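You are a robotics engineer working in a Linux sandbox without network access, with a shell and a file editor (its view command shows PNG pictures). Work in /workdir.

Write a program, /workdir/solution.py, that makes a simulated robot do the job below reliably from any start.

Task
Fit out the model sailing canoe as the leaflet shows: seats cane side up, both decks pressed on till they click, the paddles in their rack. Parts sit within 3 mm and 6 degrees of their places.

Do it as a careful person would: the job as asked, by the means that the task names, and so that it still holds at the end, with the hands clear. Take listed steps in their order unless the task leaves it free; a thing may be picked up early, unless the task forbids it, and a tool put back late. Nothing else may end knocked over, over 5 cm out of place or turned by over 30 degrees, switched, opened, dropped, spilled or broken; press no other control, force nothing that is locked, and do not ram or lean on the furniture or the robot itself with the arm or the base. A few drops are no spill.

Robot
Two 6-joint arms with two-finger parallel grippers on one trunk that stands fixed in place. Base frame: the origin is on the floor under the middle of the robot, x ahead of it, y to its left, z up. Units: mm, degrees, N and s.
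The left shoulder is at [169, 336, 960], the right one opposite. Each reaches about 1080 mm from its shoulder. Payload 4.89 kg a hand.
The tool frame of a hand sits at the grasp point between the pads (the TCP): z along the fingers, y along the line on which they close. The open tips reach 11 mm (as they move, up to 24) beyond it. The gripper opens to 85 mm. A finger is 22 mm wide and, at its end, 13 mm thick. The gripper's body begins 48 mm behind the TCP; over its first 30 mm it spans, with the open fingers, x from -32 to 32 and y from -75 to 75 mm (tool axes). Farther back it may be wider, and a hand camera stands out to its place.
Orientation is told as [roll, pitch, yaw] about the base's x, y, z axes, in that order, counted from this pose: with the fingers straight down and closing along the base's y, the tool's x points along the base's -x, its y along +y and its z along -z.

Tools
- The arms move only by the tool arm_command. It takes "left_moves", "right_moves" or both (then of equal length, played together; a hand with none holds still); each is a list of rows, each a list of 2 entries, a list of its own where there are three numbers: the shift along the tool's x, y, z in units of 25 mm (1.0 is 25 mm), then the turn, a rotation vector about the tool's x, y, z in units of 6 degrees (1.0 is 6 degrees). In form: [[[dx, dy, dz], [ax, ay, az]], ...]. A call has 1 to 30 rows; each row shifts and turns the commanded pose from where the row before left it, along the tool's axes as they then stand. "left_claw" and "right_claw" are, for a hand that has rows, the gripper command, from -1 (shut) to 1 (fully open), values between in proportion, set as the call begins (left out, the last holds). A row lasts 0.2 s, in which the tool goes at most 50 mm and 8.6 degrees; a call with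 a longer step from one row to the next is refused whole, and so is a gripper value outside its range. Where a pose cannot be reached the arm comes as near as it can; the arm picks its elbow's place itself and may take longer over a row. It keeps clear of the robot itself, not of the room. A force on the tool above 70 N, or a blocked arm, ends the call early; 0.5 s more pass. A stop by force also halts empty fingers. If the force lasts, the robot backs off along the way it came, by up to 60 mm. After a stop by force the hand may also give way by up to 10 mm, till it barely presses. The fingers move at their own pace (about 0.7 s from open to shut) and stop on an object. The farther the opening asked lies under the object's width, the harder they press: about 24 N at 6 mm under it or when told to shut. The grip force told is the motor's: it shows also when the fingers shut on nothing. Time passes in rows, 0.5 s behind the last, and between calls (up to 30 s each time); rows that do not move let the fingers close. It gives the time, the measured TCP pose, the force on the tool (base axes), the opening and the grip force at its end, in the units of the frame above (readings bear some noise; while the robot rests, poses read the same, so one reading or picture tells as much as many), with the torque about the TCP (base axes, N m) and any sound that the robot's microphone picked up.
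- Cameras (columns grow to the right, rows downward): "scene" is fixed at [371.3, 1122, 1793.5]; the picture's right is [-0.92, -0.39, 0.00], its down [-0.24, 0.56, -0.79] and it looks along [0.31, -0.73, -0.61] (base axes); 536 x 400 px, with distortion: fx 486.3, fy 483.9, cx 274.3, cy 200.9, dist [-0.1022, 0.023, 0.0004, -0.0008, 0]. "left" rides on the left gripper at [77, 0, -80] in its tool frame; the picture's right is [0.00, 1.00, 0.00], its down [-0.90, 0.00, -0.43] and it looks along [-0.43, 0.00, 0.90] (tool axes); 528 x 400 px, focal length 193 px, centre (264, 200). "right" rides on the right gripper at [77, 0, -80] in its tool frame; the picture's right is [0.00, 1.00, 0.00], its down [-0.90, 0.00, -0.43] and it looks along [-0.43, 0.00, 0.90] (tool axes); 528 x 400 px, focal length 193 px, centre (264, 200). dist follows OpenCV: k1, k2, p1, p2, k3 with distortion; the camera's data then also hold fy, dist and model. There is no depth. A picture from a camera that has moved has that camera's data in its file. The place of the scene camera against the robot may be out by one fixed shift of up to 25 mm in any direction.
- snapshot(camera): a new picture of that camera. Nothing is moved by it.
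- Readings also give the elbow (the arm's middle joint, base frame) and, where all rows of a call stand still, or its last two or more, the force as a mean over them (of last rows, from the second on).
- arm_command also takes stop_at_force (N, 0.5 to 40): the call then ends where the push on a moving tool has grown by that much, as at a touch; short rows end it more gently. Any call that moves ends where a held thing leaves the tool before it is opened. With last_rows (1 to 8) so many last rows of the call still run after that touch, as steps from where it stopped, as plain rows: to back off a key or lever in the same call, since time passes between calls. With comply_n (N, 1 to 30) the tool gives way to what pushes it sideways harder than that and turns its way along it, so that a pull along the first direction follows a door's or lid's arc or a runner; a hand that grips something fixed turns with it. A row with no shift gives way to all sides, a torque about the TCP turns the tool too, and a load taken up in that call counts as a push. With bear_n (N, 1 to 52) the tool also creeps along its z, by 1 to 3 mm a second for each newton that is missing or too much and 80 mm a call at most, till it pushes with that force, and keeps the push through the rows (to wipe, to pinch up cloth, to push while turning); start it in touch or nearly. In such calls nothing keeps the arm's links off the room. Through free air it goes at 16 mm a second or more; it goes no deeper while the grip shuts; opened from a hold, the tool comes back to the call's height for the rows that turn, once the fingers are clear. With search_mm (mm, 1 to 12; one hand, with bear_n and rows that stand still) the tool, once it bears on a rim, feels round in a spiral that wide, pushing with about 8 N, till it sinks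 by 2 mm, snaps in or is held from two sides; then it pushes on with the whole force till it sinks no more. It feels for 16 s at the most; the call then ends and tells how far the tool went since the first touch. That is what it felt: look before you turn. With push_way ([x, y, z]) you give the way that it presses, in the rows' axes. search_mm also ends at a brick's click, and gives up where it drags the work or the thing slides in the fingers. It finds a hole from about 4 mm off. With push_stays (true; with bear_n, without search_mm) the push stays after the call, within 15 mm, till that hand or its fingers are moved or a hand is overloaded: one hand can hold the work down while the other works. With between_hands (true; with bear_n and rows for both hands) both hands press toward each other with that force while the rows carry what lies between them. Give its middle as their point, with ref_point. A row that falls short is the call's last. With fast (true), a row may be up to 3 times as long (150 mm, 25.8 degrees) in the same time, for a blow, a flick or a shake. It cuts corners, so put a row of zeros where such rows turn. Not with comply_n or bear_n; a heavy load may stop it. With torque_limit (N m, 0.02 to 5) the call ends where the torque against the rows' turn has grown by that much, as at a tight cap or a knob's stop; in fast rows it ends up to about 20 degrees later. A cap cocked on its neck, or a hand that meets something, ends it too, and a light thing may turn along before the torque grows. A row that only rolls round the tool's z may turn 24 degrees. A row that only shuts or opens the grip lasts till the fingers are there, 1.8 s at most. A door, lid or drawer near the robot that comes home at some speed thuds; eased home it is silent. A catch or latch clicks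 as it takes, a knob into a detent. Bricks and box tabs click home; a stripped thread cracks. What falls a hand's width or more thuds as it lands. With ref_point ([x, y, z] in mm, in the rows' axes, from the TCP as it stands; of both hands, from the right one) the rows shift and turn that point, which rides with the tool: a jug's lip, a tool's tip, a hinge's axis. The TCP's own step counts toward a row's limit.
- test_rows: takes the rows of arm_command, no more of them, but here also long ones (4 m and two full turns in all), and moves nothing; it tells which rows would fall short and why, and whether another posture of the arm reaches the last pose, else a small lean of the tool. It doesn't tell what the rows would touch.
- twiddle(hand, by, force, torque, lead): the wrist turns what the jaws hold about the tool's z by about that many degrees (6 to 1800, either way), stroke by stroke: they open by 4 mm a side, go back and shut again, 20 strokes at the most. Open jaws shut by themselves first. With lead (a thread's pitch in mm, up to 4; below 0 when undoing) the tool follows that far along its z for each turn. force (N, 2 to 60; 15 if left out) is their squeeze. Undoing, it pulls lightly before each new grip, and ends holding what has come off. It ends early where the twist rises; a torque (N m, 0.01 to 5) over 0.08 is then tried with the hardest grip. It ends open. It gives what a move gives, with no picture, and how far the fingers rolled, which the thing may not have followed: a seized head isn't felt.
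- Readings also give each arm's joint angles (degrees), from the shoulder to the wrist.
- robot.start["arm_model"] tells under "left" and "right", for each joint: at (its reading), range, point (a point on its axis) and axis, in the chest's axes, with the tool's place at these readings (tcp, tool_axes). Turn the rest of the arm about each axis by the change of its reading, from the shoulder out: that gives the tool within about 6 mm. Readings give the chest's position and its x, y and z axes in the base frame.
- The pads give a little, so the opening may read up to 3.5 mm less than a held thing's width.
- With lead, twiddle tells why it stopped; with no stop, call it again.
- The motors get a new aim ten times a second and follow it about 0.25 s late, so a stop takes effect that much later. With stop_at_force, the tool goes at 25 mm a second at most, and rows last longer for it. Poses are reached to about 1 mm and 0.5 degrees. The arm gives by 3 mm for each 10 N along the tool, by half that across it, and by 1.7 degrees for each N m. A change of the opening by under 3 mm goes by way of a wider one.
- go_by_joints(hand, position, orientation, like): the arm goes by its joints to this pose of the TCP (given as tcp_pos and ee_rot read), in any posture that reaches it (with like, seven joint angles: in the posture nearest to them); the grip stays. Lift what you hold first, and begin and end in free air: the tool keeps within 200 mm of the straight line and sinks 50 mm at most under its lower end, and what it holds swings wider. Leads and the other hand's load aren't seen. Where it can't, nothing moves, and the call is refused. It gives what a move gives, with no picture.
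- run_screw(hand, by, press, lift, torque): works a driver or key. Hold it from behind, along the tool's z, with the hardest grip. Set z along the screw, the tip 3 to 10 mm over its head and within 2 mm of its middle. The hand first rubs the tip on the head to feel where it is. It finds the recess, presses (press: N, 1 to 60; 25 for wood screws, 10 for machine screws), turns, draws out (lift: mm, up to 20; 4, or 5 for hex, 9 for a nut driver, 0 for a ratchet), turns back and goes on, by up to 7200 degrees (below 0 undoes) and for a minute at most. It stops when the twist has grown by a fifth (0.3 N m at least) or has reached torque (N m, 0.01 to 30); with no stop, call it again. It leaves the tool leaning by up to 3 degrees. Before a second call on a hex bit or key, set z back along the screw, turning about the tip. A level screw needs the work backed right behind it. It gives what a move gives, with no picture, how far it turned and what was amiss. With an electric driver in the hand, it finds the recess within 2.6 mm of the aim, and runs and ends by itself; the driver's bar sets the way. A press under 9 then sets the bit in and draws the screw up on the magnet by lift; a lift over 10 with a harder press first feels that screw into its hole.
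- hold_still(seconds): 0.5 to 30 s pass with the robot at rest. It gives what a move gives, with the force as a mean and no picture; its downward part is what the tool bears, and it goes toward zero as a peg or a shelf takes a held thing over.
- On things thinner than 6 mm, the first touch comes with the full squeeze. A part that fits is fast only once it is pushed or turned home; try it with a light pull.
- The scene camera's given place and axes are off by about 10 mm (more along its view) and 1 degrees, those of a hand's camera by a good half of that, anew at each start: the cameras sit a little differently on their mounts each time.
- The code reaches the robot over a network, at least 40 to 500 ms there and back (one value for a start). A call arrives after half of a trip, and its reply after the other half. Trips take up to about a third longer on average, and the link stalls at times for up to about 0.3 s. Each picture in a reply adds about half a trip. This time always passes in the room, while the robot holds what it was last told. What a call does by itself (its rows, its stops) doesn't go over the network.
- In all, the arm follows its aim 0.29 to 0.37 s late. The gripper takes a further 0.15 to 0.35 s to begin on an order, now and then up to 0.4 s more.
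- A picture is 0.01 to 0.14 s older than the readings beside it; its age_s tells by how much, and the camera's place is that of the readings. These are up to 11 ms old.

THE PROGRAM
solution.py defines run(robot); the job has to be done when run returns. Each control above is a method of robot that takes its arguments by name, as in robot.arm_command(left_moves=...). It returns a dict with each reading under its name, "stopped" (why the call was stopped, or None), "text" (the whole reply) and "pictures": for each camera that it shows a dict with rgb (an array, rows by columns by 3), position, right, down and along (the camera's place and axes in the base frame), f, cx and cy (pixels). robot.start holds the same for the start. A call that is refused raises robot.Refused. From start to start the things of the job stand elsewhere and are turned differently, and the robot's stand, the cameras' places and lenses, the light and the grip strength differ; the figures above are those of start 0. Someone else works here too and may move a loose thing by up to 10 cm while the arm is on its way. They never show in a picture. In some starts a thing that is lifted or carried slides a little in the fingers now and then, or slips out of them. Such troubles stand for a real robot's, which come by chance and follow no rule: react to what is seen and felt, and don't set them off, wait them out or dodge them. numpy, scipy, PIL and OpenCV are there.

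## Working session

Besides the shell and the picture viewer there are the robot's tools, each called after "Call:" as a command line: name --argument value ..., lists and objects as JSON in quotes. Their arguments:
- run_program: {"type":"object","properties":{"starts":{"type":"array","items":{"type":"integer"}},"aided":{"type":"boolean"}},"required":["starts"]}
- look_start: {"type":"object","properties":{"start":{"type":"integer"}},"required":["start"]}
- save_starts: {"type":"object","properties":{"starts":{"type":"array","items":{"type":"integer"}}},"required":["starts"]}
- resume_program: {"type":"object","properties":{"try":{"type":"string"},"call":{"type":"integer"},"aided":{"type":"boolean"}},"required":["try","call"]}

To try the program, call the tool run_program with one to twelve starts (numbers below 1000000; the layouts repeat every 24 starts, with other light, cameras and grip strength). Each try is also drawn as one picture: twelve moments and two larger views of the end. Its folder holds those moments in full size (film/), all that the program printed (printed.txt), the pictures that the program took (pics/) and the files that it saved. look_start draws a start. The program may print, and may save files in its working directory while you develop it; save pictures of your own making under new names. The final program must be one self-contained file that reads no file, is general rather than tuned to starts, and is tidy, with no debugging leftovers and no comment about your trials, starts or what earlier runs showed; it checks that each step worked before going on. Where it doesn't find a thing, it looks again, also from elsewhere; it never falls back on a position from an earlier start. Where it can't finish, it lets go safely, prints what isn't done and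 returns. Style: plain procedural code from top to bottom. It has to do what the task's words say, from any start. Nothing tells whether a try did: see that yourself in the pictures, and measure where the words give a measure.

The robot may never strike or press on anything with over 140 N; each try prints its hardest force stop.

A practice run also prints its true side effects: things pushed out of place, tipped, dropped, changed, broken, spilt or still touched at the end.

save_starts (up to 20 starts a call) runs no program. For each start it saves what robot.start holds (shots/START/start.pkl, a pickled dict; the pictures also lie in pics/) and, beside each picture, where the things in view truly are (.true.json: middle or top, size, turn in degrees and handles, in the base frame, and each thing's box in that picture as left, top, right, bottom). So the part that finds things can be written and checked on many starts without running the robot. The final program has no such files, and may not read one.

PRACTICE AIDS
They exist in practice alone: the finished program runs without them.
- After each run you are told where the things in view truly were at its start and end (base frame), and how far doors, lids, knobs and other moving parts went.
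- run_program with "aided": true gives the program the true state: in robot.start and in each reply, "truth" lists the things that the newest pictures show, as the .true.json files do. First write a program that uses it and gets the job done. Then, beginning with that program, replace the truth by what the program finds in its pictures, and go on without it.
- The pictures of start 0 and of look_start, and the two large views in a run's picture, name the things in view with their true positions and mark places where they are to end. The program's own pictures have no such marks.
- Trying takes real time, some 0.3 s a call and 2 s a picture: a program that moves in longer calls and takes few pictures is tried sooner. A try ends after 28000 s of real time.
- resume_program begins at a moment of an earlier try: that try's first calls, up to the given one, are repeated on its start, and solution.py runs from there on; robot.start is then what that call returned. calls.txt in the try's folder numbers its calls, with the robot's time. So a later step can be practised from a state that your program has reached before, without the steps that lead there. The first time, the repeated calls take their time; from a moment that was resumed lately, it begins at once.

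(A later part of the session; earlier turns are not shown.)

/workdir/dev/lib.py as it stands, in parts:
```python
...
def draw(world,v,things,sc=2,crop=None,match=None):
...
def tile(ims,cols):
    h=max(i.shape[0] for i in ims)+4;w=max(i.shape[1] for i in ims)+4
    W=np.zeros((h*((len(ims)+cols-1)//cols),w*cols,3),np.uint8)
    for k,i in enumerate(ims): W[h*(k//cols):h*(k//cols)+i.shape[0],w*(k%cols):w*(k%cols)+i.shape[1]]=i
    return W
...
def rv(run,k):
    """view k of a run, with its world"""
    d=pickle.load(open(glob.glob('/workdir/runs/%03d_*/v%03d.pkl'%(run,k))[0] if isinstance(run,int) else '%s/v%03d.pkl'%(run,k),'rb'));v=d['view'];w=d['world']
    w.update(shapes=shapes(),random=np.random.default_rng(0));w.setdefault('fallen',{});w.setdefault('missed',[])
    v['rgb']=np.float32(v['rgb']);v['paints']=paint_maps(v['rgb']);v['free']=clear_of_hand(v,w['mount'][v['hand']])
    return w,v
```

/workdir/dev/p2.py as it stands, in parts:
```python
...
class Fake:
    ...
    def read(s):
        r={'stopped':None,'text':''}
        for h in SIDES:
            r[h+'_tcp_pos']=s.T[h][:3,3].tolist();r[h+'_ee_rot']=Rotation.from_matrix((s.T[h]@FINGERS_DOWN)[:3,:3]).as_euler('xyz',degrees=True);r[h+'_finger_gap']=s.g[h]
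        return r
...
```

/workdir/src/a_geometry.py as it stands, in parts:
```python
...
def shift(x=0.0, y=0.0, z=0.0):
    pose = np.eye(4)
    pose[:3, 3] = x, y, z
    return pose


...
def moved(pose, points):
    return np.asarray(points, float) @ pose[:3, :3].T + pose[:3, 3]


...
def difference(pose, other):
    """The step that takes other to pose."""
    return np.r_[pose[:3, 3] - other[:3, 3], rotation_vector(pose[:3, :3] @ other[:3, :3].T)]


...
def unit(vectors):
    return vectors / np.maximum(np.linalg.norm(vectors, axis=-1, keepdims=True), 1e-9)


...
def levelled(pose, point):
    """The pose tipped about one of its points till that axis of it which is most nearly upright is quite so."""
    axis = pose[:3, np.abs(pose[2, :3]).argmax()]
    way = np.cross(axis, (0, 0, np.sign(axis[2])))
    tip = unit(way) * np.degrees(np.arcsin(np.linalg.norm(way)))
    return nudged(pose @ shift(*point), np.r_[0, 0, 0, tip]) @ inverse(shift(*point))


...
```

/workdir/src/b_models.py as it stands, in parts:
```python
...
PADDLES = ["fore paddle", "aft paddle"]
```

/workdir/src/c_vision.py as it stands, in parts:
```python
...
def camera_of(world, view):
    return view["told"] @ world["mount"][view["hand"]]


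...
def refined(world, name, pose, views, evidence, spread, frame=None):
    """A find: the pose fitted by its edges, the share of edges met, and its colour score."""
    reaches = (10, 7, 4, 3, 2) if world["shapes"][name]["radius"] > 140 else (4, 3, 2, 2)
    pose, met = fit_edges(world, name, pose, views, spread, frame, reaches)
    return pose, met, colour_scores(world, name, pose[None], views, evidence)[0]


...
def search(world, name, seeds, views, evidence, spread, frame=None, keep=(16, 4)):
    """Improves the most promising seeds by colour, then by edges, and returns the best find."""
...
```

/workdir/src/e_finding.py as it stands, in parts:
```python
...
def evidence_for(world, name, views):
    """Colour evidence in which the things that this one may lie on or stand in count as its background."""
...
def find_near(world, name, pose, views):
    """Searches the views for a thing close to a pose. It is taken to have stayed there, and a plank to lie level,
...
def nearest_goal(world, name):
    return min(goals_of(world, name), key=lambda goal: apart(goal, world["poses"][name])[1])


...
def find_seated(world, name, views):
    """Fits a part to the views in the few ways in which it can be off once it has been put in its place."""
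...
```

View /tmp/a.png

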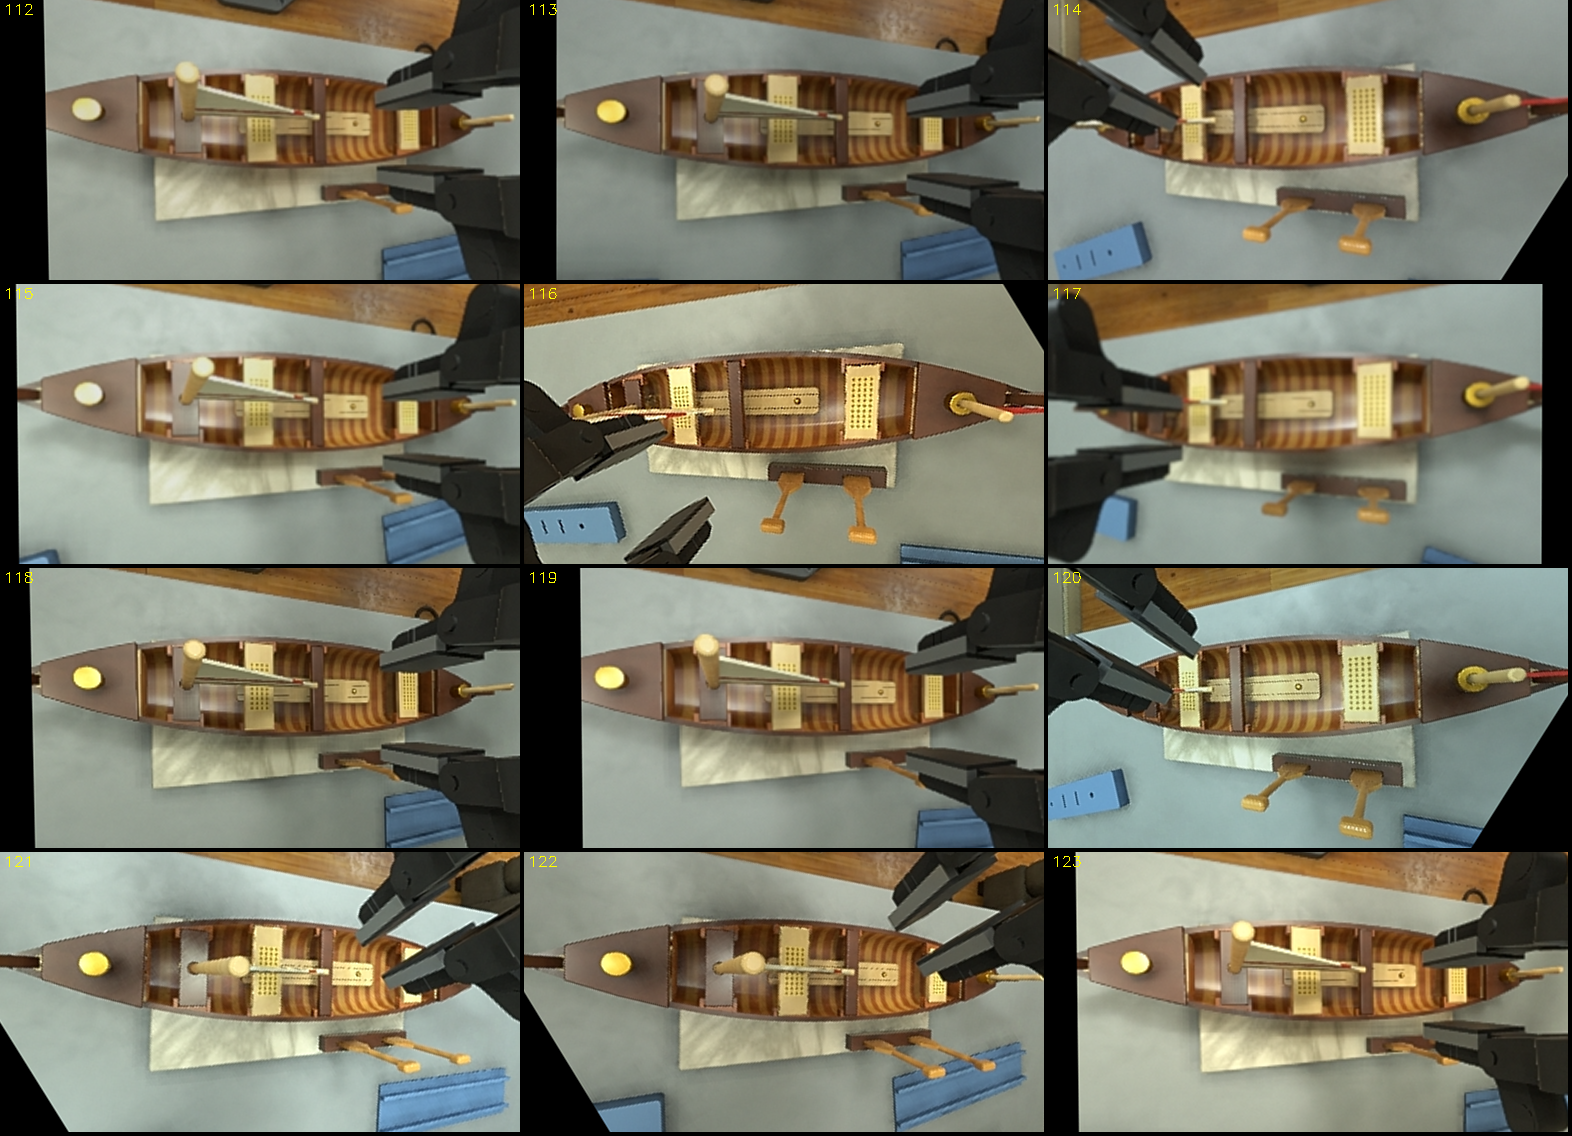

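```bash
cd /workdir; for d in runs/026_*; do echo "== $d $(grep -E "hull True" $d/log.txt | tail -1 | cut -c18-80)"; grep -E "seated (aft|fore) paddle|stood" $d/log.txt | cut -c17-130; done
```

```text
== runs/026_start112 ull True (array([697.9, -40.1, 740.5]), np.float64(-0.01)) [arr
 seated aft paddle [ 0.1  0.  -0.5  0.  -1.3  0.3] met 0.69 col 0.60 [113, 114]
 seated fore paddle [-0.   0.  -0.4  0.3 -0.  -0.6] met 0.69 col 0.50 [123, 124]
 seated aft paddle [ 0.2  0.  -0.3  0.1 -1.6  0.1] met 0.81 col 0.60 [145, 146]
 seated fore paddle [ 0.  -0.   0.6 -0.3 -0.5  2.4] met 0.73 col 0.58 [145, 146]
== runs/026_start113 ull True (array([697.9,  60. , 740.2]), np.float64(-0.08)) [arr
 seated aft paddle [ 0.2  0.  -0.7  0.  -1.6 -0.1] met 0.77 col 0.62 [120, 121]
 seated fore paddle [ 0.1  0.  -0.1  0.2 -1.4  0.3] met 0.72 col 0.67 [130, 131]
 seated aft paddle [ 0.4  0.   0.   0.3 -2.7  0.8] met 0.74 col 0.62 [152, 153]
 seated fore paddle [ 0.1 -0.   0.  -0.  -1.1  1.3] met 0.78 col 0.66 [152, 153]
== runs/026_start114 ull True (array([698.1,  10.2, 740.5]), np.float64(-0.07)) [arr
 seated aft paddle [ 0.2  0.  -0.2  0.1 -1.6 -0.4] met 0.71 col 0.62 [101, 102]
 seated fore paddle [ 0.   0.   0.   0.  -0.5 -0.4] met 0.64 col 0.58 [111, 112]
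 seated aft paddle [ 0.2  0.  -0.2  0.1 -1.6 -0.4] met 0.77 col 0.60 [147, 148]
 seated fore paddle [-0.   0.  -0.4  0.2  0.1  0.3] met 0.75 col 0.64 [147, 148]
== runs/026_start115 ull True (array([697.8, -40.3, 740.2]), np.float64(0.04)) [arra
 seated aft paddle [ 0.  -0.  -0.4 -0.  -0.3  0.6] met 0.79 col 0.59 [100, 101]
 seated fore paddle [-0.2 -0.  -0.  -0.2  1.3 -0.6] met 0.79 col 0.62 [110, 111]
 seated aft paddle [ 0.  -0.  -0.3 -0.1 -0.4  1.8] met 0.77 col 0.63 [132, 133]
 seated fore paddle [-0.1 -0.1  0.  -0.5  0.8  2.1] met 0.70 col 0.56 [132, 133]
== runs/026_start116 ull True (array([698.3, -39.4, 741.2]), np.float64(-0.03)) [arr
 seated aft paddle [ 0.2  0.   0.1  0.2 -2.1 -0.3] met 0.78 col 0.48 [115, 116]
 ** stood upright aft paddle
 seated aft paddle [-0.2  0.  -1.1  0.4  1.2 -0.2] met 0.77 col 0.58 [117, 118]
 seated fore paddle [ 0.2 -0.  -0.7 -0.1 -1.7 -0. ] met 0.79 col 0.33 [127, 128]
 ** stood upright fore paddle
 seated fore paddle [-0.2 -0.   0.  -0.1  1.6  1.3] met 0.80 col 0.56 [129, 130]
 seated aft paddle [-0.2  0.   0.2  0.4  1.2 -0.2] met 0.85 col 0.52 [151, 152]
 seated fore paddle [-0.2 -0.   0.3 -0.1  1.7  0.2] met 0.84 col 0.49 [151, 152]
== runs/026_start117 ull True (array([698.2,  10. , 740.5]), np.float64(-0.07)) [arr
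 seated aft paddle [-0.3 -0.   0.  -0.3  1.9 -1.7] met 0.68 col 0.58 [100, 101]
 ** stood upright aft paddle
 seated aft paddle [-0.3 -0.  -0.1 -0.1  2.3 -0.1] met 0.73 col 0.67 [102, 103]
 ** stood upright aft paddle
 seated aft paddle [ 0.2 -0.  -0.4 -0.1 -1.5 -0.6] met 0.67 col 0.63 [104, 105]
 seated fore paddle [ 0.  -0.   0.2 -0.2 -0.3 -0. ] met 0.61 col 0.60 [114, 115]
 seated aft paddle [ 0.2  0.  -0.1  0.2 -1.8 -1.5] met 0.74 col 0.62 [144, 145]
 seated fore paddle [-0.   0.  -0.3  0.2  0.2  0.2] met 0.68 col 0.58 [144, 145]
== runs/026_start118 ull True (array([697.9,  10.2, 741.2]), np.float64(-0.02)) [arr
 seated aft paddle [ 0.1  0.  -0.5  0.5 -0.7  0.4] met 0.71 col 0.58 [115, 116]
 seated fore paddle [-0.4 -0.  -0.7 -0.1  3.  -0. ] met 0.77 col 0.58 [125, 126]
 ** stood upright fore paddle
 seated fore paddle [ 0.1  0.  -1.1  0.3 -1.2 -0.8] met 0.71 col 0.61 [127, 128]
 seated aft paddle [ 0.1  0.  -0.   0.4 -0.7  0.5] met 0.73 col 0.61 [149, 150]
 seated fore paddle [ 0.2 -0.   0.3 -0.3 -1.5  1.5] met 0.77 col 0.64 [149, 150]
== runs/026_start119 ull True (array([698.1, -40.2, 740.7]), np.float64(-0.05)) [arr
 seated aft paddle [-0.2  0.   0.2  0.2  1.5 -0.1] met 0.77 col 0.57 [129, 130]
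 seated fore paddle [-0.2 -0.  -1.  -0.4  1.7 -0.1] met 0.79 col 0.43 [139, 140]
 ** stood upright fore paddle
 seated fore paddle [ 0.2  0.  -0.7  0.1 -1.6 -0.9] met 0.77 col 0.62 [141, 142]
 ** stood upright fore paddle
 seated fore paddle [-0.2 -0.  -0.4 -0.1  1.6  1.4] met 0.79 col 0.62 [143, 144]
 seated aft paddle [-0.3  0.  -0.   0.4  2.2  0.3] met 0.78 col 0.57 [165, 166]
 seated fore paddle [-0.2 -0.   0.3 -0.4  1.7  1.8] met 0.74 col 0.56 [165, 166]
== runs/026_start120 ull True (array([747.8,  10. , 740.9]), np.float64(-0.07)) [arr
 seated aft paddle [ 0.2 -0.  -0.5 -0.2 -1.9  0. ] met 0.75 col 0.64 [103, 104]
 ** stood upright aft paddle
 seated aft paddle [-0.2  0.  -0.3 -0.3  1.6 -0.3] met 0.77 col 0.66 [105, 106]
 seated fore paddle [ 0.1 -0.  -0.6 -0.  -0.4 -0. ] met 0.80 col 0.67 [115, 116]
 seated aft paddle [-0.2 -0.  -0.2 -0.5  1.8 -1.6] met 0.75 col 0.54 [145, 146]
 seated fore paddle [-0.  -0.  -0.4 -0.1  0.1  0.3] met 0.79 col 0.58 [145, 146]
== runs/026_start121 ull True (array([698.3, -90.1, 740.2]), np.float64(0.02)) [arra
seated aft paddle [ 0.2 -0.  -0.3 -0.1 -1.8 -0.1] met 0.81 col 0.65 [97, 98]
** stood upright aft paddle
 seated aft paddle [-0.3 -0.  -0.   0.2  2.   0.7] met 0.76 col 0.65 [99, 100]
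 ** stood upright aft paddle
 seated aft paddle [ 0.1 -0.  -0.3  0.1 -1.  -0.3] met 0.81 col 0.62 [101, 102]
 seated fore paddle [ 0.2 -0.  -0.3 -0.4 -1.2  0.5] met 0.78 col 0.61 [111, 112]
 seated aft paddle [ 0.2 -0.  -0.6 -0.2 -1.1 -1.1] met 0.86 col 0.61 [133, 134]
 seated fore paddle [ 0.2 -0.  -0.3 -0.2 -1.3 -0. ] met 0.82 col 0.58 [133, 134]
== runs/026_start122 ull True (array([ 698.1, -140.1,  741.2]), np.float64(0.02)) [a
 seated aft paddle [-0.2  0.   0.1 -0.1  1.4 -0.5] met 0.81 col 0.65 [116, 117]
 seated fore paddle [ 0.3 -0.  -1.  -0.1 -2.2  0.1] met 0.74 col 0.56 [126, 127]
 ** stood upright fore paddle
 seated fore paddle [ 0.3 -0.  -1.1 -0.2 -2.7  0.5] met 0.77 col 0.56 [128, 129]
 ** stood upright fore paddle
 seated fore paddle [-0.1 -0.  -0.9 -0.1  0.8  0.8] met 0.74 col 0.50 [130, 131]
 seated aft paddle [-0.3 -0.  -0.4 -0.1  2.  -0.9] met 0.86 col 0.64 [152, 153]
 seated fore paddle [-0.1 -0.  -0.2 -0.   1.  -0.1] met 0.83 col 0.58 [152, 153]
== runs/026_start123 ull True (array([698. , -39.8, 740.1]), np.float64(-0.04)) [arr
 seated aft paddle [ 0.1 -0.   0.6 -0.4 -1.3  0.6] met 0.69 col 0.60 [106, 107]
 seated fore paddle [ 0.2  0.   0.1  0.4 -1.4  0. ] met 0.68 col 0.53 [116, 117]
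 seated aft paddle [ 0.2 -0.  -0.1  0.1 -1.6  1.2] met 0.80 col 0.62 [141, 142]
 seated fore paddle [ 0.2 -0.   0.4 -0.2 -1.4  1.5] met 0.80 col 0.61 [141, 142]
```

```bash
cd /workdir; sed -n '/^\[ 1[0-9][0-9] /,/^\[ 5[0-9][0-9] /p' runs/026_start119/log.txt | cut -c1-220 | head -90
```

```text
[ 145  392 p19] near floor board [971.  -88.6 745. ] hd -72 tilt 0 moved 0.5/0.2 met 0.81 col 0.88 [16, 17, 18]
[ 145  393 p19] plan floor board ('left', 'cost 11.5 w 26 open 32', array([956.3, -45. , 770. , -34.3, -11.6, 108.4]), 'to', array([698.1,   5.6, 809.9, -36. ,   0. ,  89.9]), 'tip 0')
[ 174  427 p22]    grip share 0.96/470 change [-0.4 -0.2 -0.1  0.1 -0.4 -0. ] met 0.86
[ 174  427 p22] take floor board gap 26.2
[ 180  438 p23]    grip share 0.70/469 SLID [ 0.   0.8 -6.  -0.   0.  -0. ] change [-4.7 -0.1  4.2  0.  -0.3  0. ] met 0.69
[ 180  439 p23]    aim [-0.  0.  0.  0.  0. -0.]
[ 183  447 p24]    grip share 0.97/498 change [-0.   0.1 -0.2 -0.  -0.1  0. ] met 0.69
[ 183  447 p24]    aim [-0.1  0.2 -0.   0.   0.  -0. ]
[ 201  472 p24]    bear 3 off [-0.4  0.9 -5.7  0.2 -0.1  0. ] F [1.61, 1.2, 0.87]
[ 201  476 p25] ** not home share 0.79/494
[ 207  491 p26]    grip share 0.79/494 change [0.1 0.1 0.1 0.  0.2 0. ] met 0.34
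[ 207  492 p26]    aim [-0.1 -0.   0.   0.   0.  -0. ]
[ 211  499 p27]    grip share 0.97/474 change [ 0.3 -0.  -0.2 -0.   0.1 -0. ] met 0.33
[ 211  499 p27]    aim [-0.  -0.1  0.1 -0.   0.  -0. ]
[ 227  521 p27]    bear 3 off [ 0.1  0.6 -5.7 -0.1 -0.1  0. ] F [-0.19, -0.06, 1.43]
[ 227  524 p28] ** not home share 0.95/473
[ 234  535 p29]    grip share 0.97/473 change [-0.2 -0.  -0.1  0.   0.1  0. ] met 0.37
[ 234  536 p29]    aim [-0.2  0.1 -0.   0.   0.  -0. ]
[ 237  543 p30]    grip share 0.97/475 change [ 0.3 -0.1 -0.  -0.   0.1  0. ] met 0.37
[ 237  544 p30]    aim [ 0.  -0.1  0.1 -0.   0.  -0. ]
[ 253  565 p30]    bear 3 off [ 0.5 -0.6  5.   0.  -0.3 -0. ] F [-0.23, -0.04, 2.91]
[ 257  572 p30]    ! left ['bear_n', 'search_mm'] ['the left tool went since the first touch: [-0.7, 1.3, -10.8]', 'stopped in row 5 (left hand): it sank and bears again, or is held from two sides; the commanded pose is 
[ 260  577 p30]    bear 3 off [-0.3  0.5 -5.7  0.6 -0.1  0.4] F [-0.46, -0.23, 2.59]
[ 260  581 p31] ** not home share 0.93/485
[ 267  593 p32]    grip share 0.95/485 change [ 0.   0.3 -0.4 -0.   0.  -0. ] met 0.35
[ 267  593 p32]    aim [-0.2  0.   0.   0.   0.  -0. ]
[ 271  600 p33]    grip share 0.98/491 change [ 0.1  0.  -0.3 -0.   0.2  0. ] met 0.37
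[ 271  600 p33]    aim [-0.1  0.   0.1 -0.   0.  -0. ]
[ 286  623 p33]    bear 3 off [ 0.   0.2  5.2  0.1  0.1 -0.1] F [0.87, 1.83, 2.38]
[ 290  629 p33]    ! left ['bear_n', 'search_mm'] ['the left tool went since the first touch: [0.0, 0.8, -10.3]', 'stopped in row 5 (left hand): it sank and bears again, or is held from two sides; the commanded pose is n
[ 293  635 p33]    bear 3 off [-0.1  1.  -5.3  0.2 -0.  -0.2] F [-0.58, -0.39, 2.73]
[ 293  638 p34] ** not home share 0.93/484
[ 300  648 p35]    grip share 0.96/484 change [ 0.4 -0.2  0.  -0.   0.   0. ] met 0.41
[ 300  648 p35]    aim [-0.1 -0.1  0.1 -0.   0.  -0. ]
[ 303  656 p36]    grip share 0.98/493 change [ 0.3  0.  -0.1  0.   0.2  0. ] met 0.44
[ 303  656 p36]    aim [-0. -0.  0. -0.  0. -0.]
[ 319  677 p36]    bear 3 off [ 0.1  0.3  5.  -0.1 -0.  -0.1] F [0.05, 2.24, 2.28]
[ 322  682 p36]    ! left ['bear_n', 'search_mm'] ['the left tool went since the first touch: [-0.4, 0.3, -9.9]', 'stopped in row 5 (left hand): it sank and bears again, or is held from two sides; the commanded pose is n
[ 326  687 p36]    bear 3 off [-0.3  0.6 -5.  -0.1 -0.  -0.2] F [-0.49, -0.19, 2.76]
[ 326  689 p37] ** not home share 0.96/491
[ 330  693 p37]    ! left ['stop_at_force'] ['stopped in row 12 (left hand): the held thing left the tool; the commanded pose is now the measured one'] gap 0.1 [697.8, 4.4, 837.2]
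[ 332  695 p37] ** DROPPED floor board [697.3   4.7 907.4]
[ 332  695 p37] ** insert failed
[ 369  736 p45] hull True (array([698.1, -40.2, 740.7]), np.float64(-0.05)) [array([ 0. ,  3.6,  4.1, -0. , -0.4, -0. ]), array([-0.1, -3.2, -5.7, -0.4, -0.9, -0.1])]
[ 369  739 p45] near rest [922.7 234.6 740.4] hd -96 tilt 0 moved 0.2/0.1 met 0.82 col 0.87 [37, 38, 39, 40]
[ 369  740 p45] near block [ 928.8 -342.1  740.4] hd -116 tilt 1 moved 0.2/0.0 met 0.84 col 0.87 [37, 38, 39, 40]
[ 369  741 p45] near leaflet [1140.9  -67.1  746.5] hd 5 tilt 0 moved 0.3/0.0 met 0.92 col 0.88 [37, 38, 39, 40]
[ 369  741 p45] near short seat [901.1 403.4 745. ] hd -164 tilt 0 moved 0.5/0.4 met 0.80 col 0.97 [37, 38, 39, 40]
[ 369  743 p45] near long seat [911.5 132.2 760.9] hd -6 tilt 0 moved 0.2/0.4 met 0.82 col 1.01 [37, 38, 39, 40]
[ 369  744 p45] near yoke [917.9 189.9 760.6] hd 174 tilt 0 moved 0.1/0.3 met 0.82 col 0.81 [37, 38, 39, 40]
[ 369  747 p45] near mast thwart [887.9  22.8 744.9] hd -103 tilt 0 moved 0.3/0.6 met 0.92 col 0.97 [37, 38, 39, 40]
[ 369  748 p45] near bow deck [ 697.5 -411.4  741.1] hd 173 tilt 0 moved 0.2/0.1 met 0.87 col 0.74 [37, 38, 39, 40]
[ 369  748 p45] near stern deck [748.8 321.7 740.4] hd 175 tilt 1 moved 0.2/0.3 met 0.85 col 0.78 [37, 38, 39, 40]
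[ 369  749 p45] near fore paddle [ 928.3 -342.   746.3] hd -26 tilt 2 moved 0.7/1.0 met 0.84 col 0.64 [37, 38, 39, 40]
[ 369  750 p45] near aft paddle [ 910.2 -378.6  746. ] hd -27 tilt 2 moved 0.7/1.0 met 0.86 col 0.59 [37, 38, 39, 40]
[ 369  751 p45] near mast [ 948.  -301.7  747. ] hd 63 tilt 4 moved 1.1/0.9 met 0.85 col 0.78 [37, 38, 39, 40]
[ 369  751 p45] near pennant [ 891.2 -417.9  746.1] hd -117 tilt 2 moved 0.9/1.6 met 0.86 col 0.39 [37, 38, 39, 40]
[ 369  753 p45] near rest [922.7 234.6 740.4] hd -96 tilt 0 moved 0.0/0.0 met 0.82 col 0.86 [37, 38, 39, 40]
[ 402  792 p48] near floor board [697.9 -39.4 784.4] hd -90 tilt 1 moved 0.1/0.2 met 0.82 col 0.86 [45, 46, 47, 37]
[ 402  792 p48] ** fallen floor board found (array([697.9, -39.4, 784.4]), [-0.0, 0.01, 1.0]) truth None
[ 402  792 p48] survey: missing []
[ 429  815 p51] near floor board [698.2 -39.1 784. ] hd -90 tilt 0 moved 0.6/0.7 met 0.79 col 0.76 [48, 49, 50]
[ 429  819 p51] plan floor board ('left', 'cost 3.3 w 26 open 38', array([698.1, -39. , 807.3,  -0.4,  -0.2, -90.2]), 'to', array([698. , -40.2, 808. ,  -0. ,  -0. , -90. ]), 'tip 0')
[ 461  855 p54]    grip share 0.88/475 change [ 0.2  0.2  0.1 -0.1  0.4  0.1] met 0.77
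[ 461  855 p54] take floor board gap 26.1
[ 464  861 p55]    grip share 0.92/482 change [-0.5 -0.2 -0.1 -0.   0.1  0. ] met 0.75
[ 464  862 p55]    aim [ 0.1  0.   0.1  0.  -0.  -0.1]
[ 468  868 p56]    grip share 0.97/490 change [ 0.3 -0.  -0.3  0.1  0.  -0. ] met 0.78
[ 468  869 p56]    aim [ 0.2  0.1  0.2  0.  -0.  -0.1]
[ 488  890 p56]    bear 3 off [ 0.5  0.   0.2  0.1  0.  -0.1] F [0.09, 0.09, -0.2]
[ 488  893 p57]    home share 0.95/464
[ 494  899 p57] insert
[ 503  909 p59] seated floor board [ 0.8  0.1  0.6  0.6 -0.   0.4] met 0.74 col 0.82 [57, 58]
```

```bash
cd /workdir/dev; export OMP_NUM_THREADS=1 OPENBLAS_NUM_THREADS=1; cat > q1.py <<'E'
# lean of the paddles in each later picture pair
from lib import *
import re
for s in map(int,sys.argv[2:]):
    d='/workdir/runs/%03d_start%d'%(int(sys.argv[1]),s);L=open(d+'/log.txt').read()
    pairs=[tuple(map(int,m)) for m in re.findall(r'seated .*\[(\d+), (\d+)\]',L)];pairs=sorted(set(pairs))
    for n in PADDLES[::-1]:
        first=[tuple(map(int,m)) for m in re.findall(r'seated %s.*\[(\d+), (\d+)\]'%n,L)][-2]
        out=[]
        for p in [p for p in pairs if p>=first]:
            w,_=rv(d,p[1]);V=[rv(d,k)[1] for k in p];g=nearest_goal(w,n)
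            f=find_seated(w,n,V);one=[difference(find_seated(w,n,[v])[0],g)[4] for v in V]
            ray=[unit(moved(g,(0,0,80))-camera_of(w,v)[:3,3]) for v in V]
            out.append('%s %.1f met %.2f (%.1f %.1f) rays %s %s'%(p,difference(f[0],g)[4],f[1],*one,ray[0].round(1),ray[1].round(1)))
        print(s,n);print('   '+'\n   '.join(out))
E
python3 q1.py 26 113 119 122 112
```

```text
113 aft paddle
   (120, 121) -1.6 met 0.77 (-1.6 -1.6) rays [ 0.2  0.5 -0.8] [ 0.2 -0.4 -0.9]
   (130, 131) -2.2 met 0.75 (-1.9 -2.2) rays [ 0.4  0.4 -0.8] [ 0.1  0.7 -0.7]
   (140, 141) -2.3 met 0.81 (-2.4 -0.9) rays [ 0.5  0.5 -0.7] [ 0.5  0.7 -0.4]
   (150, 151) -2.8 met 0.70 (-3.3 -1.7) rays [ 0.4 -0.2 -0.9] [ 0.8 -0.2 -0.6]
   (152, 153) -2.7 met 0.74 (0.0 -2.7) rays [ 0.2  0.6 -0.7] [ 0.3 -0.1 -0.9]
113 fore paddle
   (130, 131) -1.4 met 0.72 (-1.0 -1.4) rays [ 0.5  0.  -0.9] [ 0.2  0.5 -0.9]
   (140, 141) -1.1 met 0.79 (-1.1 -0.8) rays [ 0.5  0.4 -0.8] [ 0.6  0.7 -0.5]
   (150, 151) -0.6 met 0.75 (2.8 -0.6) rays [ 0.4 -0.5 -0.8] [ 0.7 -0.5 -0.5]
   (152, 153) -1.1 met 0.78 (-0.9 -1.1) rays [ 0.2  0.5 -0.8] [ 0.3 -0.3 -0.9]
119 aft paddle
   (129, 130) 1.5 met 0.77 (1.6 1.6) rays [ 0.1  0.5 -0.9] [ 0.2 -0.4 -0.9]
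   (139, 140) 1.6 met 0.79 (1.5 2.0) rays [ 0.5  0.3 -0.8] [-0.2  0.5 -0.8]
   (141, 142) 1.9 met 0.74 (1.8 2.0) rays [ 0.2 -0.1 -1. ] [-0.   0.6 -0.8]
   (143, 144) 1.9 met 0.75 (1.9 2.0) rays [ 0.2 -0.1 -1. ] [-0.   0.6 -0.8]
   (153, 154) 2.2 met 0.84 (1.9 2.2) rays [ 0.5  0.5 -0.7] [ 0.1  0.7 -0.7]
   (163, 164) 2.1 met 0.83 (1.8 1.7) rays [ 0.5 -0.  -0.9] [ 0.7 -0.3 -0.6]
   (165, 166) 2.2 met 0.78 (0.0 2.2) rays [ 0.2  0.6 -0.7] [ 0.3 -0.1 -0.9]
119 fore paddle
   (143, 144) 1.6 met 0.79 (1.6 1.6) rays [ 0.2 -0.4 -0.9] [-0.   0.3 -0.9]
   (153, 154) 1.6 met 0.85 (1.8 1.3) rays [ 0.5  0.4 -0.8] [ 0.1  0.5 -0.8]
   (163, 164) 1.7 met 0.76 (0.0 1.7) rays [ 0.4 -0.3 -0.8] [ 0.7 -0.5 -0.5]
   (165, 166) 1.7 met 0.74 (1.4 1.9) rays [ 0.2  0.5 -0.8] [ 0.3 -0.3 -0.9]
122 aft paddle
   (116, 117) 1.4 met 0.81 (1.4 1.3) rays [ 0.2  0.4 -0.9] [ 0.  -0.4 -0.9]
   (126, 127) 1.7 met 0.77 (1.5 1.9) rays [ 0.4  0.3 -0.9] [-0.3  0.4 -0.9]
   (128, 129) 1.8 met 0.73 (1.6 2.0) rays [ 0.4  0.3 -0.9] [-0.3  0.4 -0.9]
   (130, 131) 1.8 met 0.76 (1.6 2.0) rays [ 0.4  0.3 -0.9] [-0.3  0.4 -0.9]
   (140, 141) 1.0 met 0.85 (1.0 0.9) rays [ 0.5  0.7 -0.5] [ 0.3  0.4 -0.8]
   (150, 151) 2.3 met 0.79 (2.2 1.4) rays [ 0.2 -0.3 -0.9] [ 0.6  0.  -0.8]
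   (152, 153) 2.0 met 0.86 (2.0 1.9) rays [ 0.2  0.7 -0.7] [ 0.2  0.  -1. ]
122 fore paddle
   (130, 131) 0.8 met 0.74 (0.7 1.1) rays [ 0.4 -0.1 -0.9] [-0.3  0.2 -0.9]
   (140, 141) 0.8 met 0.80 (0.5 0.7) rays [ 0.6  0.5 -0.6] [ 0.4  0.2 -0.9]
   (150, 151) -0.0 met 0.00 (-0.0 -0.0) rays [ 0.2 -0.6 -0.8] [ 0.6 -0.3 -0.7]
   (152, 153) 1.0 met 0.83 (1.0 0.8) rays [ 0.3  0.6 -0.8] [ 0.2 -0.2 -0.9]
112 aft paddle
   (113, 114) -1.3 met 0.69 (-1.5 -1.3) rays [ 0.2  0.5 -0.9] [ 0.2 -0.4 -0.9]
   (123, 124) -1.4 met 0.68 (-1.3 -1.2) rays [ 0.5  0.3 -0.8] [-0.2  0.5 -0.8]
   (133, 134) -1.5 met 0.81 (-1.4 -1.5) rays [ 0.5  0.6 -0.7] [ 0.1  0.7 -0.7]
   (143, 144) -1.0 met 0.76 (-2.3 -1.1) rays [ 0.5 -0.1 -0.9] [ 0.7 -0.3 -0.6]
   (145, 146) -1.6 met 0.81 (0.0 -1.6) rays [ 0.2  0.6 -0.8] [ 0.3 -0.1 -0.9]
112 fore paddle
   (123, 124) -0.0 met 0.69 (0.1 -0.2) rays [ 0.5 -0.1 -0.9] [-0.2  0.3 -0.9]
   (133, 134) -0.5 met 0.76 (0.0 -0.5) rays [ 0.5  0.4 -0.8] [ 0.1  0.5 -0.8]
   (143, 144) -0.4 met 0.75 (0.0 -0.4) rays [ 0.4 -0.4 -0.8] [ 0.7 -0.5 -0.6]
   (145, 146) -0.5 met 0.73 (-0.8 -0.2) rays [ 0.2  0.5 -0.8] [ 0.3 -0.3 -0.9]
```

```bash
cd /workdir; sed -n '/===== floor board/,/===== short seat/p' runs/026_start118/log.txt | cut -c1-250 | head -50; echo; sed -n '/===== floor board/,/take short seat/p' runs/026_start116/log.txt | cut -c1-220 | head -40; echo; sed -n '/===== mast$/,$p' runs/026_start114/log.txt | cut -c1-200 | head -60
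```

```text
[ 179  423 p27] ===== floor board
[ 199  459 p30] near short seat [835.  456.2 745.7] hd 161 tilt 13 moved 0.7/13.2 met 0.66 col 0.86 [27, 28, 29]
[ 199  462 p30] plan short seat None
[ 199  462 p30] plan short seat ('right', 'cost 0.5 w 26 open 38', array([838.7, 460.3, 767.9,  -8.1,  15.7, 159.5]), 'to', array([695.8, 122.1, 837. ,   0. , -12. ,  -0. ]), 'tip 0')
[ 199  462 p30] plan short seat ('left', 'cost 2.8 w 63 open 75', array([834.4, 454.4, 763.8,  -0.9,   0.4,  70.9]), 'to', array([872.8,  13.1, 762.4,  -6. , -10.4, -30. ]), 'tip 0')
[ 220  493 p33]    grip share 0.98/470 change [-1.6  0.2 -0.2 -0.  -0.4  0. ] met 0.63
[ 220  493 p33] take short seat gap 62.3
[ 230  509 p33]    ! left ['stop_at_force'] ['stopped in row 14 (left hand): the force on the tool changed by as much as was asked; the commanded pose now l'] gap 62.3 [870.8, 14.0, 763.0]
[ 235  513 p33] set down [877.9  10.2 745.2]
[ 255  535 p36] near short seat [876.   11.2 745. ] hd 60 tilt 1 moved 3.9/0.8 met 0.77 col 0.74 [33, 34, 35]
[ 255  535 p36] plan short seat ('right', 'cost 0.5 w 26 open 38', array([875.2,   9.2, 767.8,  10.7,  -5.5,  60. ]), 'to', array([695.8, 122.1, 837. ,   0. , -12. ,  -0. ]), 'tip 0')
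[ 259  541 p37] ** seems moved short seat
[ 259  541 p37] ** take failed short seat gap 37.8
[ 295  588 p45] hull True (array([697.9,  10.2, 741.2]), np.float64(-0.02)) [array([-3.6,  1.5, -9.8, -0.4,  0.2, -0.7]), array([ 0.7,  1.1, -1.4, -0.5,  0.3, -0.3])]
[ 295  597 p45] near rest [879.7 274.9 740.7] hd -90 tilt 0 moved 0.3/0.1 met 0.81 col 0.86 [37, 38, 39, 40]
[ 295  600 p45] near block [ 888.1 -293.5  740.8] hd -108 tilt 0 moved 0.2/0.0 met 0.80 col 0.88 [37, 38, 39, 40]
[ 295  601 p45] near leaflet [1107.7   66.   746.9] hd -7 tilt 0 moved 0.3/0.0 met 0.91 col 0.89 [37, 38, 39, 40]
[ 295  608 p45] near short seat [936.7  26.3 745.1] hd 60 tilt 0 moved 62.5/1.0 met 0.86 col 1.01 [37, 38, 39, 40]
[ 295  610 p45] near long seat [880.3 171.9 761.4] hd 0 tilt 0 moved 0.3/0.3 met 0.85 col 0.98 [37, 38, 39, 40]
[ 295  611 p45] near yoke [880.1 229.8 761.3] hd -179 tilt 0 moved 0.4/0.5 met 0.84 col 0.82 [37, 38, 39, 40]
[ 295  612 p45] near mast thwart [905.3 440.7 748.4] hd 117 tilt 6 moved 0.3/0.2 met 0.92 col 0.83 [37, 38, 39, 40]
[ 295  613 p45] near bow deck [ 668.9 -345.8  741.2] hd -138 tilt 1 moved 0.2/0.2 met 0.86 col 0.68 [37, 38, 39, 40]
[ 295  614 p45] near stern deck [711.4 425.6 741.3] hd -135 tilt 1 moved 0.3/0.3 met 0.88 col 0.75 [37, 38, 39, 40]
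[ 295  616 p45] near fore paddle [ 887.8 -293.8  746.5] hd -19 tilt 2 moved 0.4/0.6 met 0.84 col 0.60 [37, 38, 39, 40]
[ 295  617 p45] near aft paddle [ 874.8 -332.7  746.4] hd -19 tilt 2 moved 0.4/0.7 met 0.86 col 0.62 [37, 38, 39, 40]
[ 295  618 p45] near mast [ 901.7 -251.   746.8] hd 72 tilt 3 moved 0.5/0.2 met 0.82 col 0.70 [37, 38, 39, 40]
[ 295  619 p45] near pennant [ 861.2 -374.1  746.2] hd -109 tilt 2 moved 0.8/0.9 met 0.85 col 0.33 [37, 38, 39, 40]
[ 295  623 p45] near rest [879.7 275.  740.7] hd -90 tilt 0 moved 0.0/0.0 met 0.81 col 0.86 [37, 38, 39, 40]
[ 295  623 p45] survey: missing []
[ 337  658 p48] near short seat [936.4  25.9 745.2] hd 60 tilt 0 moved 0.5/0.2 met 0.80 col 0.77 [45, 46, 47]
[ 337  659 p48] plan short seat ('right', 'cost 1.7 w 26 open 38', array([934.2,  22.2, 768.6,  20.6, -12.2,  60.3]), 'to', array([693.6, 122.1, 837.7,   0. , -24. ,  -0. ]), 'tip 0')
[ 351  680 p51]    grip share 0.91/500 change [-0.1 -0.2  0.4  0.1  0.8  0.1] met 0.74
[ 351  680 p51] take short seat gap 26.0
[ 356  689 p52]    grip share 0.70/473 change [-0.   0.3 -0.7  0.   0.1 -0. ] met 0.74
[ 356  689 p52]    aim [-0.3 -0.1 -0.1 -0.   0.   0. ]
[ 358  695 p53]    grip share 0.93/421 change [-0.3  0.1  0.3  0.   0.   0.1] met 0.70
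[ 358  695 p53]    aim [-0.2 -0.2 -0.1 -0.  -0.   0. ]
[ 363  702 p53]    bear 3 off [ 0.2 -0.2  0.4  0.   0.1  0.3] F [0.04, -0.13, 1.32]
[ 363  704 p54]    home share 0.90/429
[ 368  709 p54] insert
[ 374  717 p56] seated short seat [ 0.  -0.4 -0.5 -0.  -0.6  0.1] met 0.70 col 0.74 [54, 55]
[ 374  717 p56] ===== short seat

[ 212  512 p27] ===== floor board
[ 242  549 p30] near short seat [854.   92.3 745.9] hd -127 tilt 14 moved 1.1/179.8 met 0.75 col 0.86 [27, 28, 29]
[ 242  551 p30] plan short seat None
[ 242  556 p30] plan short seat ('right', 'cost 0.4 w 26 open 38', array([857.2,  87.4, 768. ,  17.9,   3.7,  52. ]), 'to', array([696.2,  72.5, 837. ,   0. , -12. ,  -0. ]), 'tip 0')
[ 242  556 p30] plan short seat ('right', 'cost 2.6 w 26 open 38', array([855.2,  86. , 772. ,  24.9,  -7. ,  51.4]), 'to', array([874.7, -42.3, 771.7,  18.9, -15.3,  60.9]), 'tip 0')
[ 276  586 p31] ** take failed short seat gap 37.9
[ 318  633 p39] hull True (array([698.3, -39.4, 741.2]), np.float64(-0.03)) [array([ -1.6,   0.3, -14.5,   0.6,   0.7,  -0.1]), array([  2.7,   0.3, -13.4,  -0.2,   0.3,  -0.4])]
[ 318  637 p39] near rest [903.6 263.9 740.9] hd 91 tilt 0 moved 0.2/0.1 met 0.82 col 0.90 [31, 32, 33, 34]
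[ 318  639 p39] near block [ 897.9 -373.5  740.5] hd -81 tilt 0 moved 0.2/0.1 met 0.83 col 0.84 [31, 32, 33, 34]
[ 318  639 p39] near leaflet [1114.2   46.1  747. ] hd -2 tilt 0 moved 0.3/0.0 met 0.91 col 0.82 [31, 32, 33, 34]
[ 318  641 p39] near short seat [843.7 101.3 745.3] hd -130 tilt 0 moved 13.6/14.3 met 0.86 col 0.97 [31, 32, 33, 34]
[ 318  642 p39] near long seat [905.9 160.9 761.7] hd 2 tilt 0 moved 0.2/0.5 met 0.87 col 0.97 [31, 32, 33, 34]
[ 318  644 p39] near yoke [904.5 218.7 761.6] hd -178 tilt 0 moved 0.2/0.4 met 0.85 col 0.86 [31, 32, 33, 34]
[ 318  645 p39] near mast thwart [965.3  54.8 745.6] hd -100 tilt 1 moved 0.2/1.0 met 0.93 col 0.92 [31, 32, 33, 34]
[ 318  646 p39] near bow deck [ 770.3 -340.1  741. ] hd -128 tilt 1 moved 0.1/0.0 met 0.88 col 0.73 [31, 32, 33, 34]
[ 318  647 p39] near stern deck [1031.3  363.5  741.7] hd 96 tilt 0 moved 0.2/0.0 met 0.91 col 0.62 [31, 32, 33, 34]
[ 318  647 p39] near fore paddle [ 897.5 -373.5  746.2] hd 9 tilt 2 moved 0.6/0.4 met 0.86 col 0.61 [31, 32, 33, 34]
[ 318  648 p39] near aft paddle [ 903.7 -414.2  746.1] hd 9 tilt 2 moved 0.4/0.7 met 0.84 col 0.59 [31, 32, 33, 34]
[ 318  649 p39] near mast [ 890.5 -329.3  746.8] hd 99 tilt 3 moved 0.6/0.2 met 0.85 col 0.63 [31, 32, 33, 34]
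[ 318  650 p39] near pennant [ 910.5 -457.8  745.9] hd -82 tilt 2 moved 0.5/1.0 met 0.88 col 0.43 [31, 32, 33, 34]
[ 318  653 p39] near rest [903.6 263.9 740.9] hd 91 tilt 0 moved 0.0/0.1 met 0.81 col 0.90 [31, 32, 33, 34]
[ 318  653 p39] survey: missing []
[ 363  692 p42] near short seat [843.7 100.3 745.4] hd -131 tilt 0 moved 0.9/0.4 met 0.70 col 0.78 [39, 40, 41]
[ 363  692 p42] plan short seat ('left', 'cost 0.2 w 26 open 38', array([843.7, 100.2, 766.4,   0.3,   0.1,  49.4]), 'to', array([698.3,  72.5, 835.3,   0. ,  -0. ,  -0. ]), 'tip 0')
[ 380  715 p45]    grip share 0.95/469 change [ 0.3 -0.1  0.   0.  -0.  -0.1] met 0.81
[ 380  715 p45] take short seat gap 26.0

[ 838 1385 p123] ===== mast
[ 861 1406 p125] near pennant [ 944.1 -375.3  745.9] hd -69 tilt 2 moved 1.5/1.0 met 0.82 col 0.61 [123, 124]
[ 861 1406 p125] plan pennant ('right', 'cost 1.3 w 6 open 18', array([ 944. , -377.1,  834.4,   -8.8,   -3.9,  -68.9]), 'to', array([698.2, 185. , 912. ,  12. ,  -0. ,  89.9]), 'tip 0')
[ 882 1429 p127]    weight 0.16
[ 882 1431 p128]    grip share 0.78/298 change [-1.1 -0.   0.1 -0.  -0.3 -0.1] met 0.85
[ 882 1431 p128] take pennant gap 5.8
[ 891 1443 p129]    grip share 0.76/341 change [ 0.1  0.   0.5  0.1  0.1 -0.2] met 0.69
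[ 891 1443 p129]    aim [-0.3  0.   0.   0.  -0.   0. ]
[ 894 1448 p130]    grip share 0.91/420 change [ 0.   0.4 -0.2 -0.1 -0.  -0.2] met 0.68
[ 894 1448 p130]    aim [-0.6 -0.   0.   0.  -0.   0.1]
[ 902 1460 p130]    bear 3 off [ 0.5  0.2 -1.7 -0.2 -0.1 -0.1] F [-0.14, 0.04, 1.39]
[ 902 1462 p131]    home share 0.81/412 SLID [-0.  -0.1  0.8  6.8 -0.1  0.1]
[ 909 1470 p131] insert
[ 926 1485 p133] seated pennant [ 0.1 -0.4 -1.2 -3.3 -1.2 10.4] met 0.57 col 0.19 [131, 132]
[ 926 1486 p133] near pennant [696.4 184.3 822.5] hd 106 tilt 5 moved 3.6/16.0 met 0.62 col 0.34 [131, 132]
[ 926 1486 p133] ** not in place pennant [-1.8 -2.9 -1.  -5.2  1.1 15.5]
[ 926 1486 p133] plan pennant ('left', 'cost 0.0 w 6 open 18', array([696.9, 192.2, 908.9,  -5.2,   0.3,  15.5]), 'to', array([698.2, 187.2, 910.2,   0. ,  -0. ,  -0.1]), 'tip 0')
[ 950 1520 p135]    weight 0.01
[ 950 1522 p136]    grip share 0.69/401 SLID [-0.3 -0.1 -0.8 -0.  -0.   0. ] change [-0.7  0.1  0.7 -0.1 -0.3 -1.5] met 0.73
[ 950 1522 p136] take pennant gap 6.1
[ 953 1528 p137]    grip share 0.84/457 change [-0.   0.3  0.2 -0.   0.  -0.2] met 0.74
[ 953 1528 p137]    aim [-0.1 -0.2 -0.  -0.  -0.   0. ]
[ 956 1535 p138]    grip share 0.89/483 change [ 0.  -0.2 -0.2 -0.  -0.1 -0.4] met 0.75
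[ 956 1535 p138]    aim [-0.1 -0.1 -0.  -0.  -0.   0. ]
[ 966 1555 p138]    bear 3 off [ 0.3 -0.2 12.7 -0.   0.  -0.3] F [-0.26, 0.19, 2.9]
[ 966 1557 p139] ** not home share 0.90/471
[ 971 1568 p140]    grip share 0.85/471 change [ 0.5 -0.2 -0.2  0.1 -0.  -0.5] met 0.76
[ 971 1568 p140]    aim [-0.3 -0.2 -0.  -0.  -0.   0. ]
[ 974 1575 p141]    grip share 0.91/493 change [-0.2 -0.1  0.4  0.   0.  -0.3] met 0.76
[ 974 1575 p141]    aim [-0.4 -0.1 -0.  -0.  -0.   0. ]
[ 987 1596 p141]    bear 3 off [ 0.2 -0.2 12.9  0.2 -0.3  0. ] F [-0.19, -0.02, 3.09]
[ 987 1598 p142] ** not home share 0.92/495
[ 991 1606 p143]    grip share 0.87/495 change [-0.6  0.3 -0.2 -0.1 -0.1 -0.5] met 0.78
[ 991 1606 p143]    aim [-0.  -0.2  0.  -0.  -0.   0. ]
[ 994 1614 p144]    grip share 0.93/482 change [-0.2 -0.  -0.1  0.   0.  -0.2] met 0.78
[ 994 1615 p144]    aim [-0.1 -0.1  0.  -0.  -0.   0. ]
[1003 1626 p144]    bear 3 off [-1.  -0.1 -1.9 -0.   0.   0.3] F [-0.34, 0.02, 1.62]
[1003 1629 p145]    home share 0.79/455
[1010 1636 p145] insert
[1019 1648 p147] seated pennant [ 0.2 -0.4 -0.4 -2.8 -1.8  1.9] met 0.76 col 0.57 [145, 146]
[1019 1648 p147] ===== pennant
[1033 1666 p149] seated floor board [ 0.1 -0.1  0.8 -0.7  0.   0. ] met 0.82 col 0.54 [147, 148]
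[1033 1667 p149] seated short seat [-0.   0.1 -0.3  0.   0.1  0.3] met 0.68 col 0.76 [147, 148]
[1033 1667 p149] seated yoke [ 0.  -0.4 -0.3  0.  -0.2 -0.5] met 0.72 col 0.48 [147, 148]
[1033 1667 p149] seated long seat [ 0.   0.1  0.2 -0.  -0.2  0.2] met 0.70 col 0.73 [147, 148]
[1033 1667 p149] seated mast thwart [-0.   0.1  0.1  0.   0.1  0.1] met 0.65 col -0.05 [147, 148]
[1033 1668 p149] seated bow deck [ 0.  -0.  -0.1  0.7  0.8  0.6] met 0.76 col 0.53 [147, 148]
[1033 1668 p149] seated stern deck [-0.  -0.  -0.4 -0.7  0.1 -0.5] met 0.81 col 0.50 [147, 148]
[1033 1669 p149] seated aft paddle [ 0.2  0.  -0.2  0.1 -1.6 -0.4] met 0.77 col 0.60 [147, 148]
[1033 1670 p149] seated fore paddle [-0.   0.  -0.4  0.2  0.1  0.3] met 0.75 col 0.64 [147, 148]
[1033 1671 p149] seated mast [-0.1 -1.  -0.3 -3.1  0.4  0.4] met 0.59 col 0.12 [147, 148]
[1033 1672 p149] seated pennant [ 0.2 -0.3  0.  -2.6 -1.4  2.7] met 0.72 col 0.34 [147, 148]
```

```bash
cd /workdir/dev; export OMP_NUM_THREADS=1 OPENBLAS_NUM_THREADS=1; cat > q2.py <<'E'
from lib import *
ims=[]
for s in (116,118):
    d='/workdir/runs/026_start%d'%s;w,_=rv(d,29);V=[rv(d,k)[1] for k in (27,28,29)];n='short seat';T=w['poses'][n]
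    E_=evidence_for(w,n,V);f=find_near(w,n,T,V)
    seeds=np.array([shift(z=z)@levelled(f[0],(0,0,0)) for z in(-3,0,3)]);l=search(w,n,seeds,V,E_,[2,2,3,.2,.2,3],keep=(1,1))
    g=refined(w,n,T,V,E_,[2,2,1,.2,.2,3])
    for x in (f,l,g): print(s,x[0][:3,3],x[0][2,:3],x[1:],w['table'])
    for P in (f[0],g[0]):
        ims+=[draw(w,v,{n:P},4,90) for v in V]
cv2.imwrite('/tmp/a.png',tile(ims,6)[::1,::1])
E
python3 q2.py
```

```text
116 [853.65  92.48 745.27] [0. 0. 1.] (np.float64(0.6936765454079964), np.float64(0.7952265716148459)) 741.1884617283204
116 [853.68  92.5  745.31] [-0.  0.  1.] (np.float64(0.6924129600304413), np.float64(0.7803366811148539)) 741.1884617283204
116 [853.69  92.5  745.29] [-0.  0.  1.] (np.float64(0.6915374035779431), np.float64(0.7817799968870646)) 741.1884617283204
118 [834.76 456.   745.11] [-0.  0.  1.] (np.float64(0.6492693636261041), np.float64(0.8141020313092101)) 741.1812369377983
118 [834.75 455.99 745.13] [-0. -0.  1.] (np.float64(0.6477043320371081), np.float64(0.8167201345823716)) 741.1812369377983
118 [834.73 455.99 745.11] [-0.01 -0.    1.  ] (np.float64(0.6400507474318237), np.float64(0.8182473816595137)) 741.1812369377983
```

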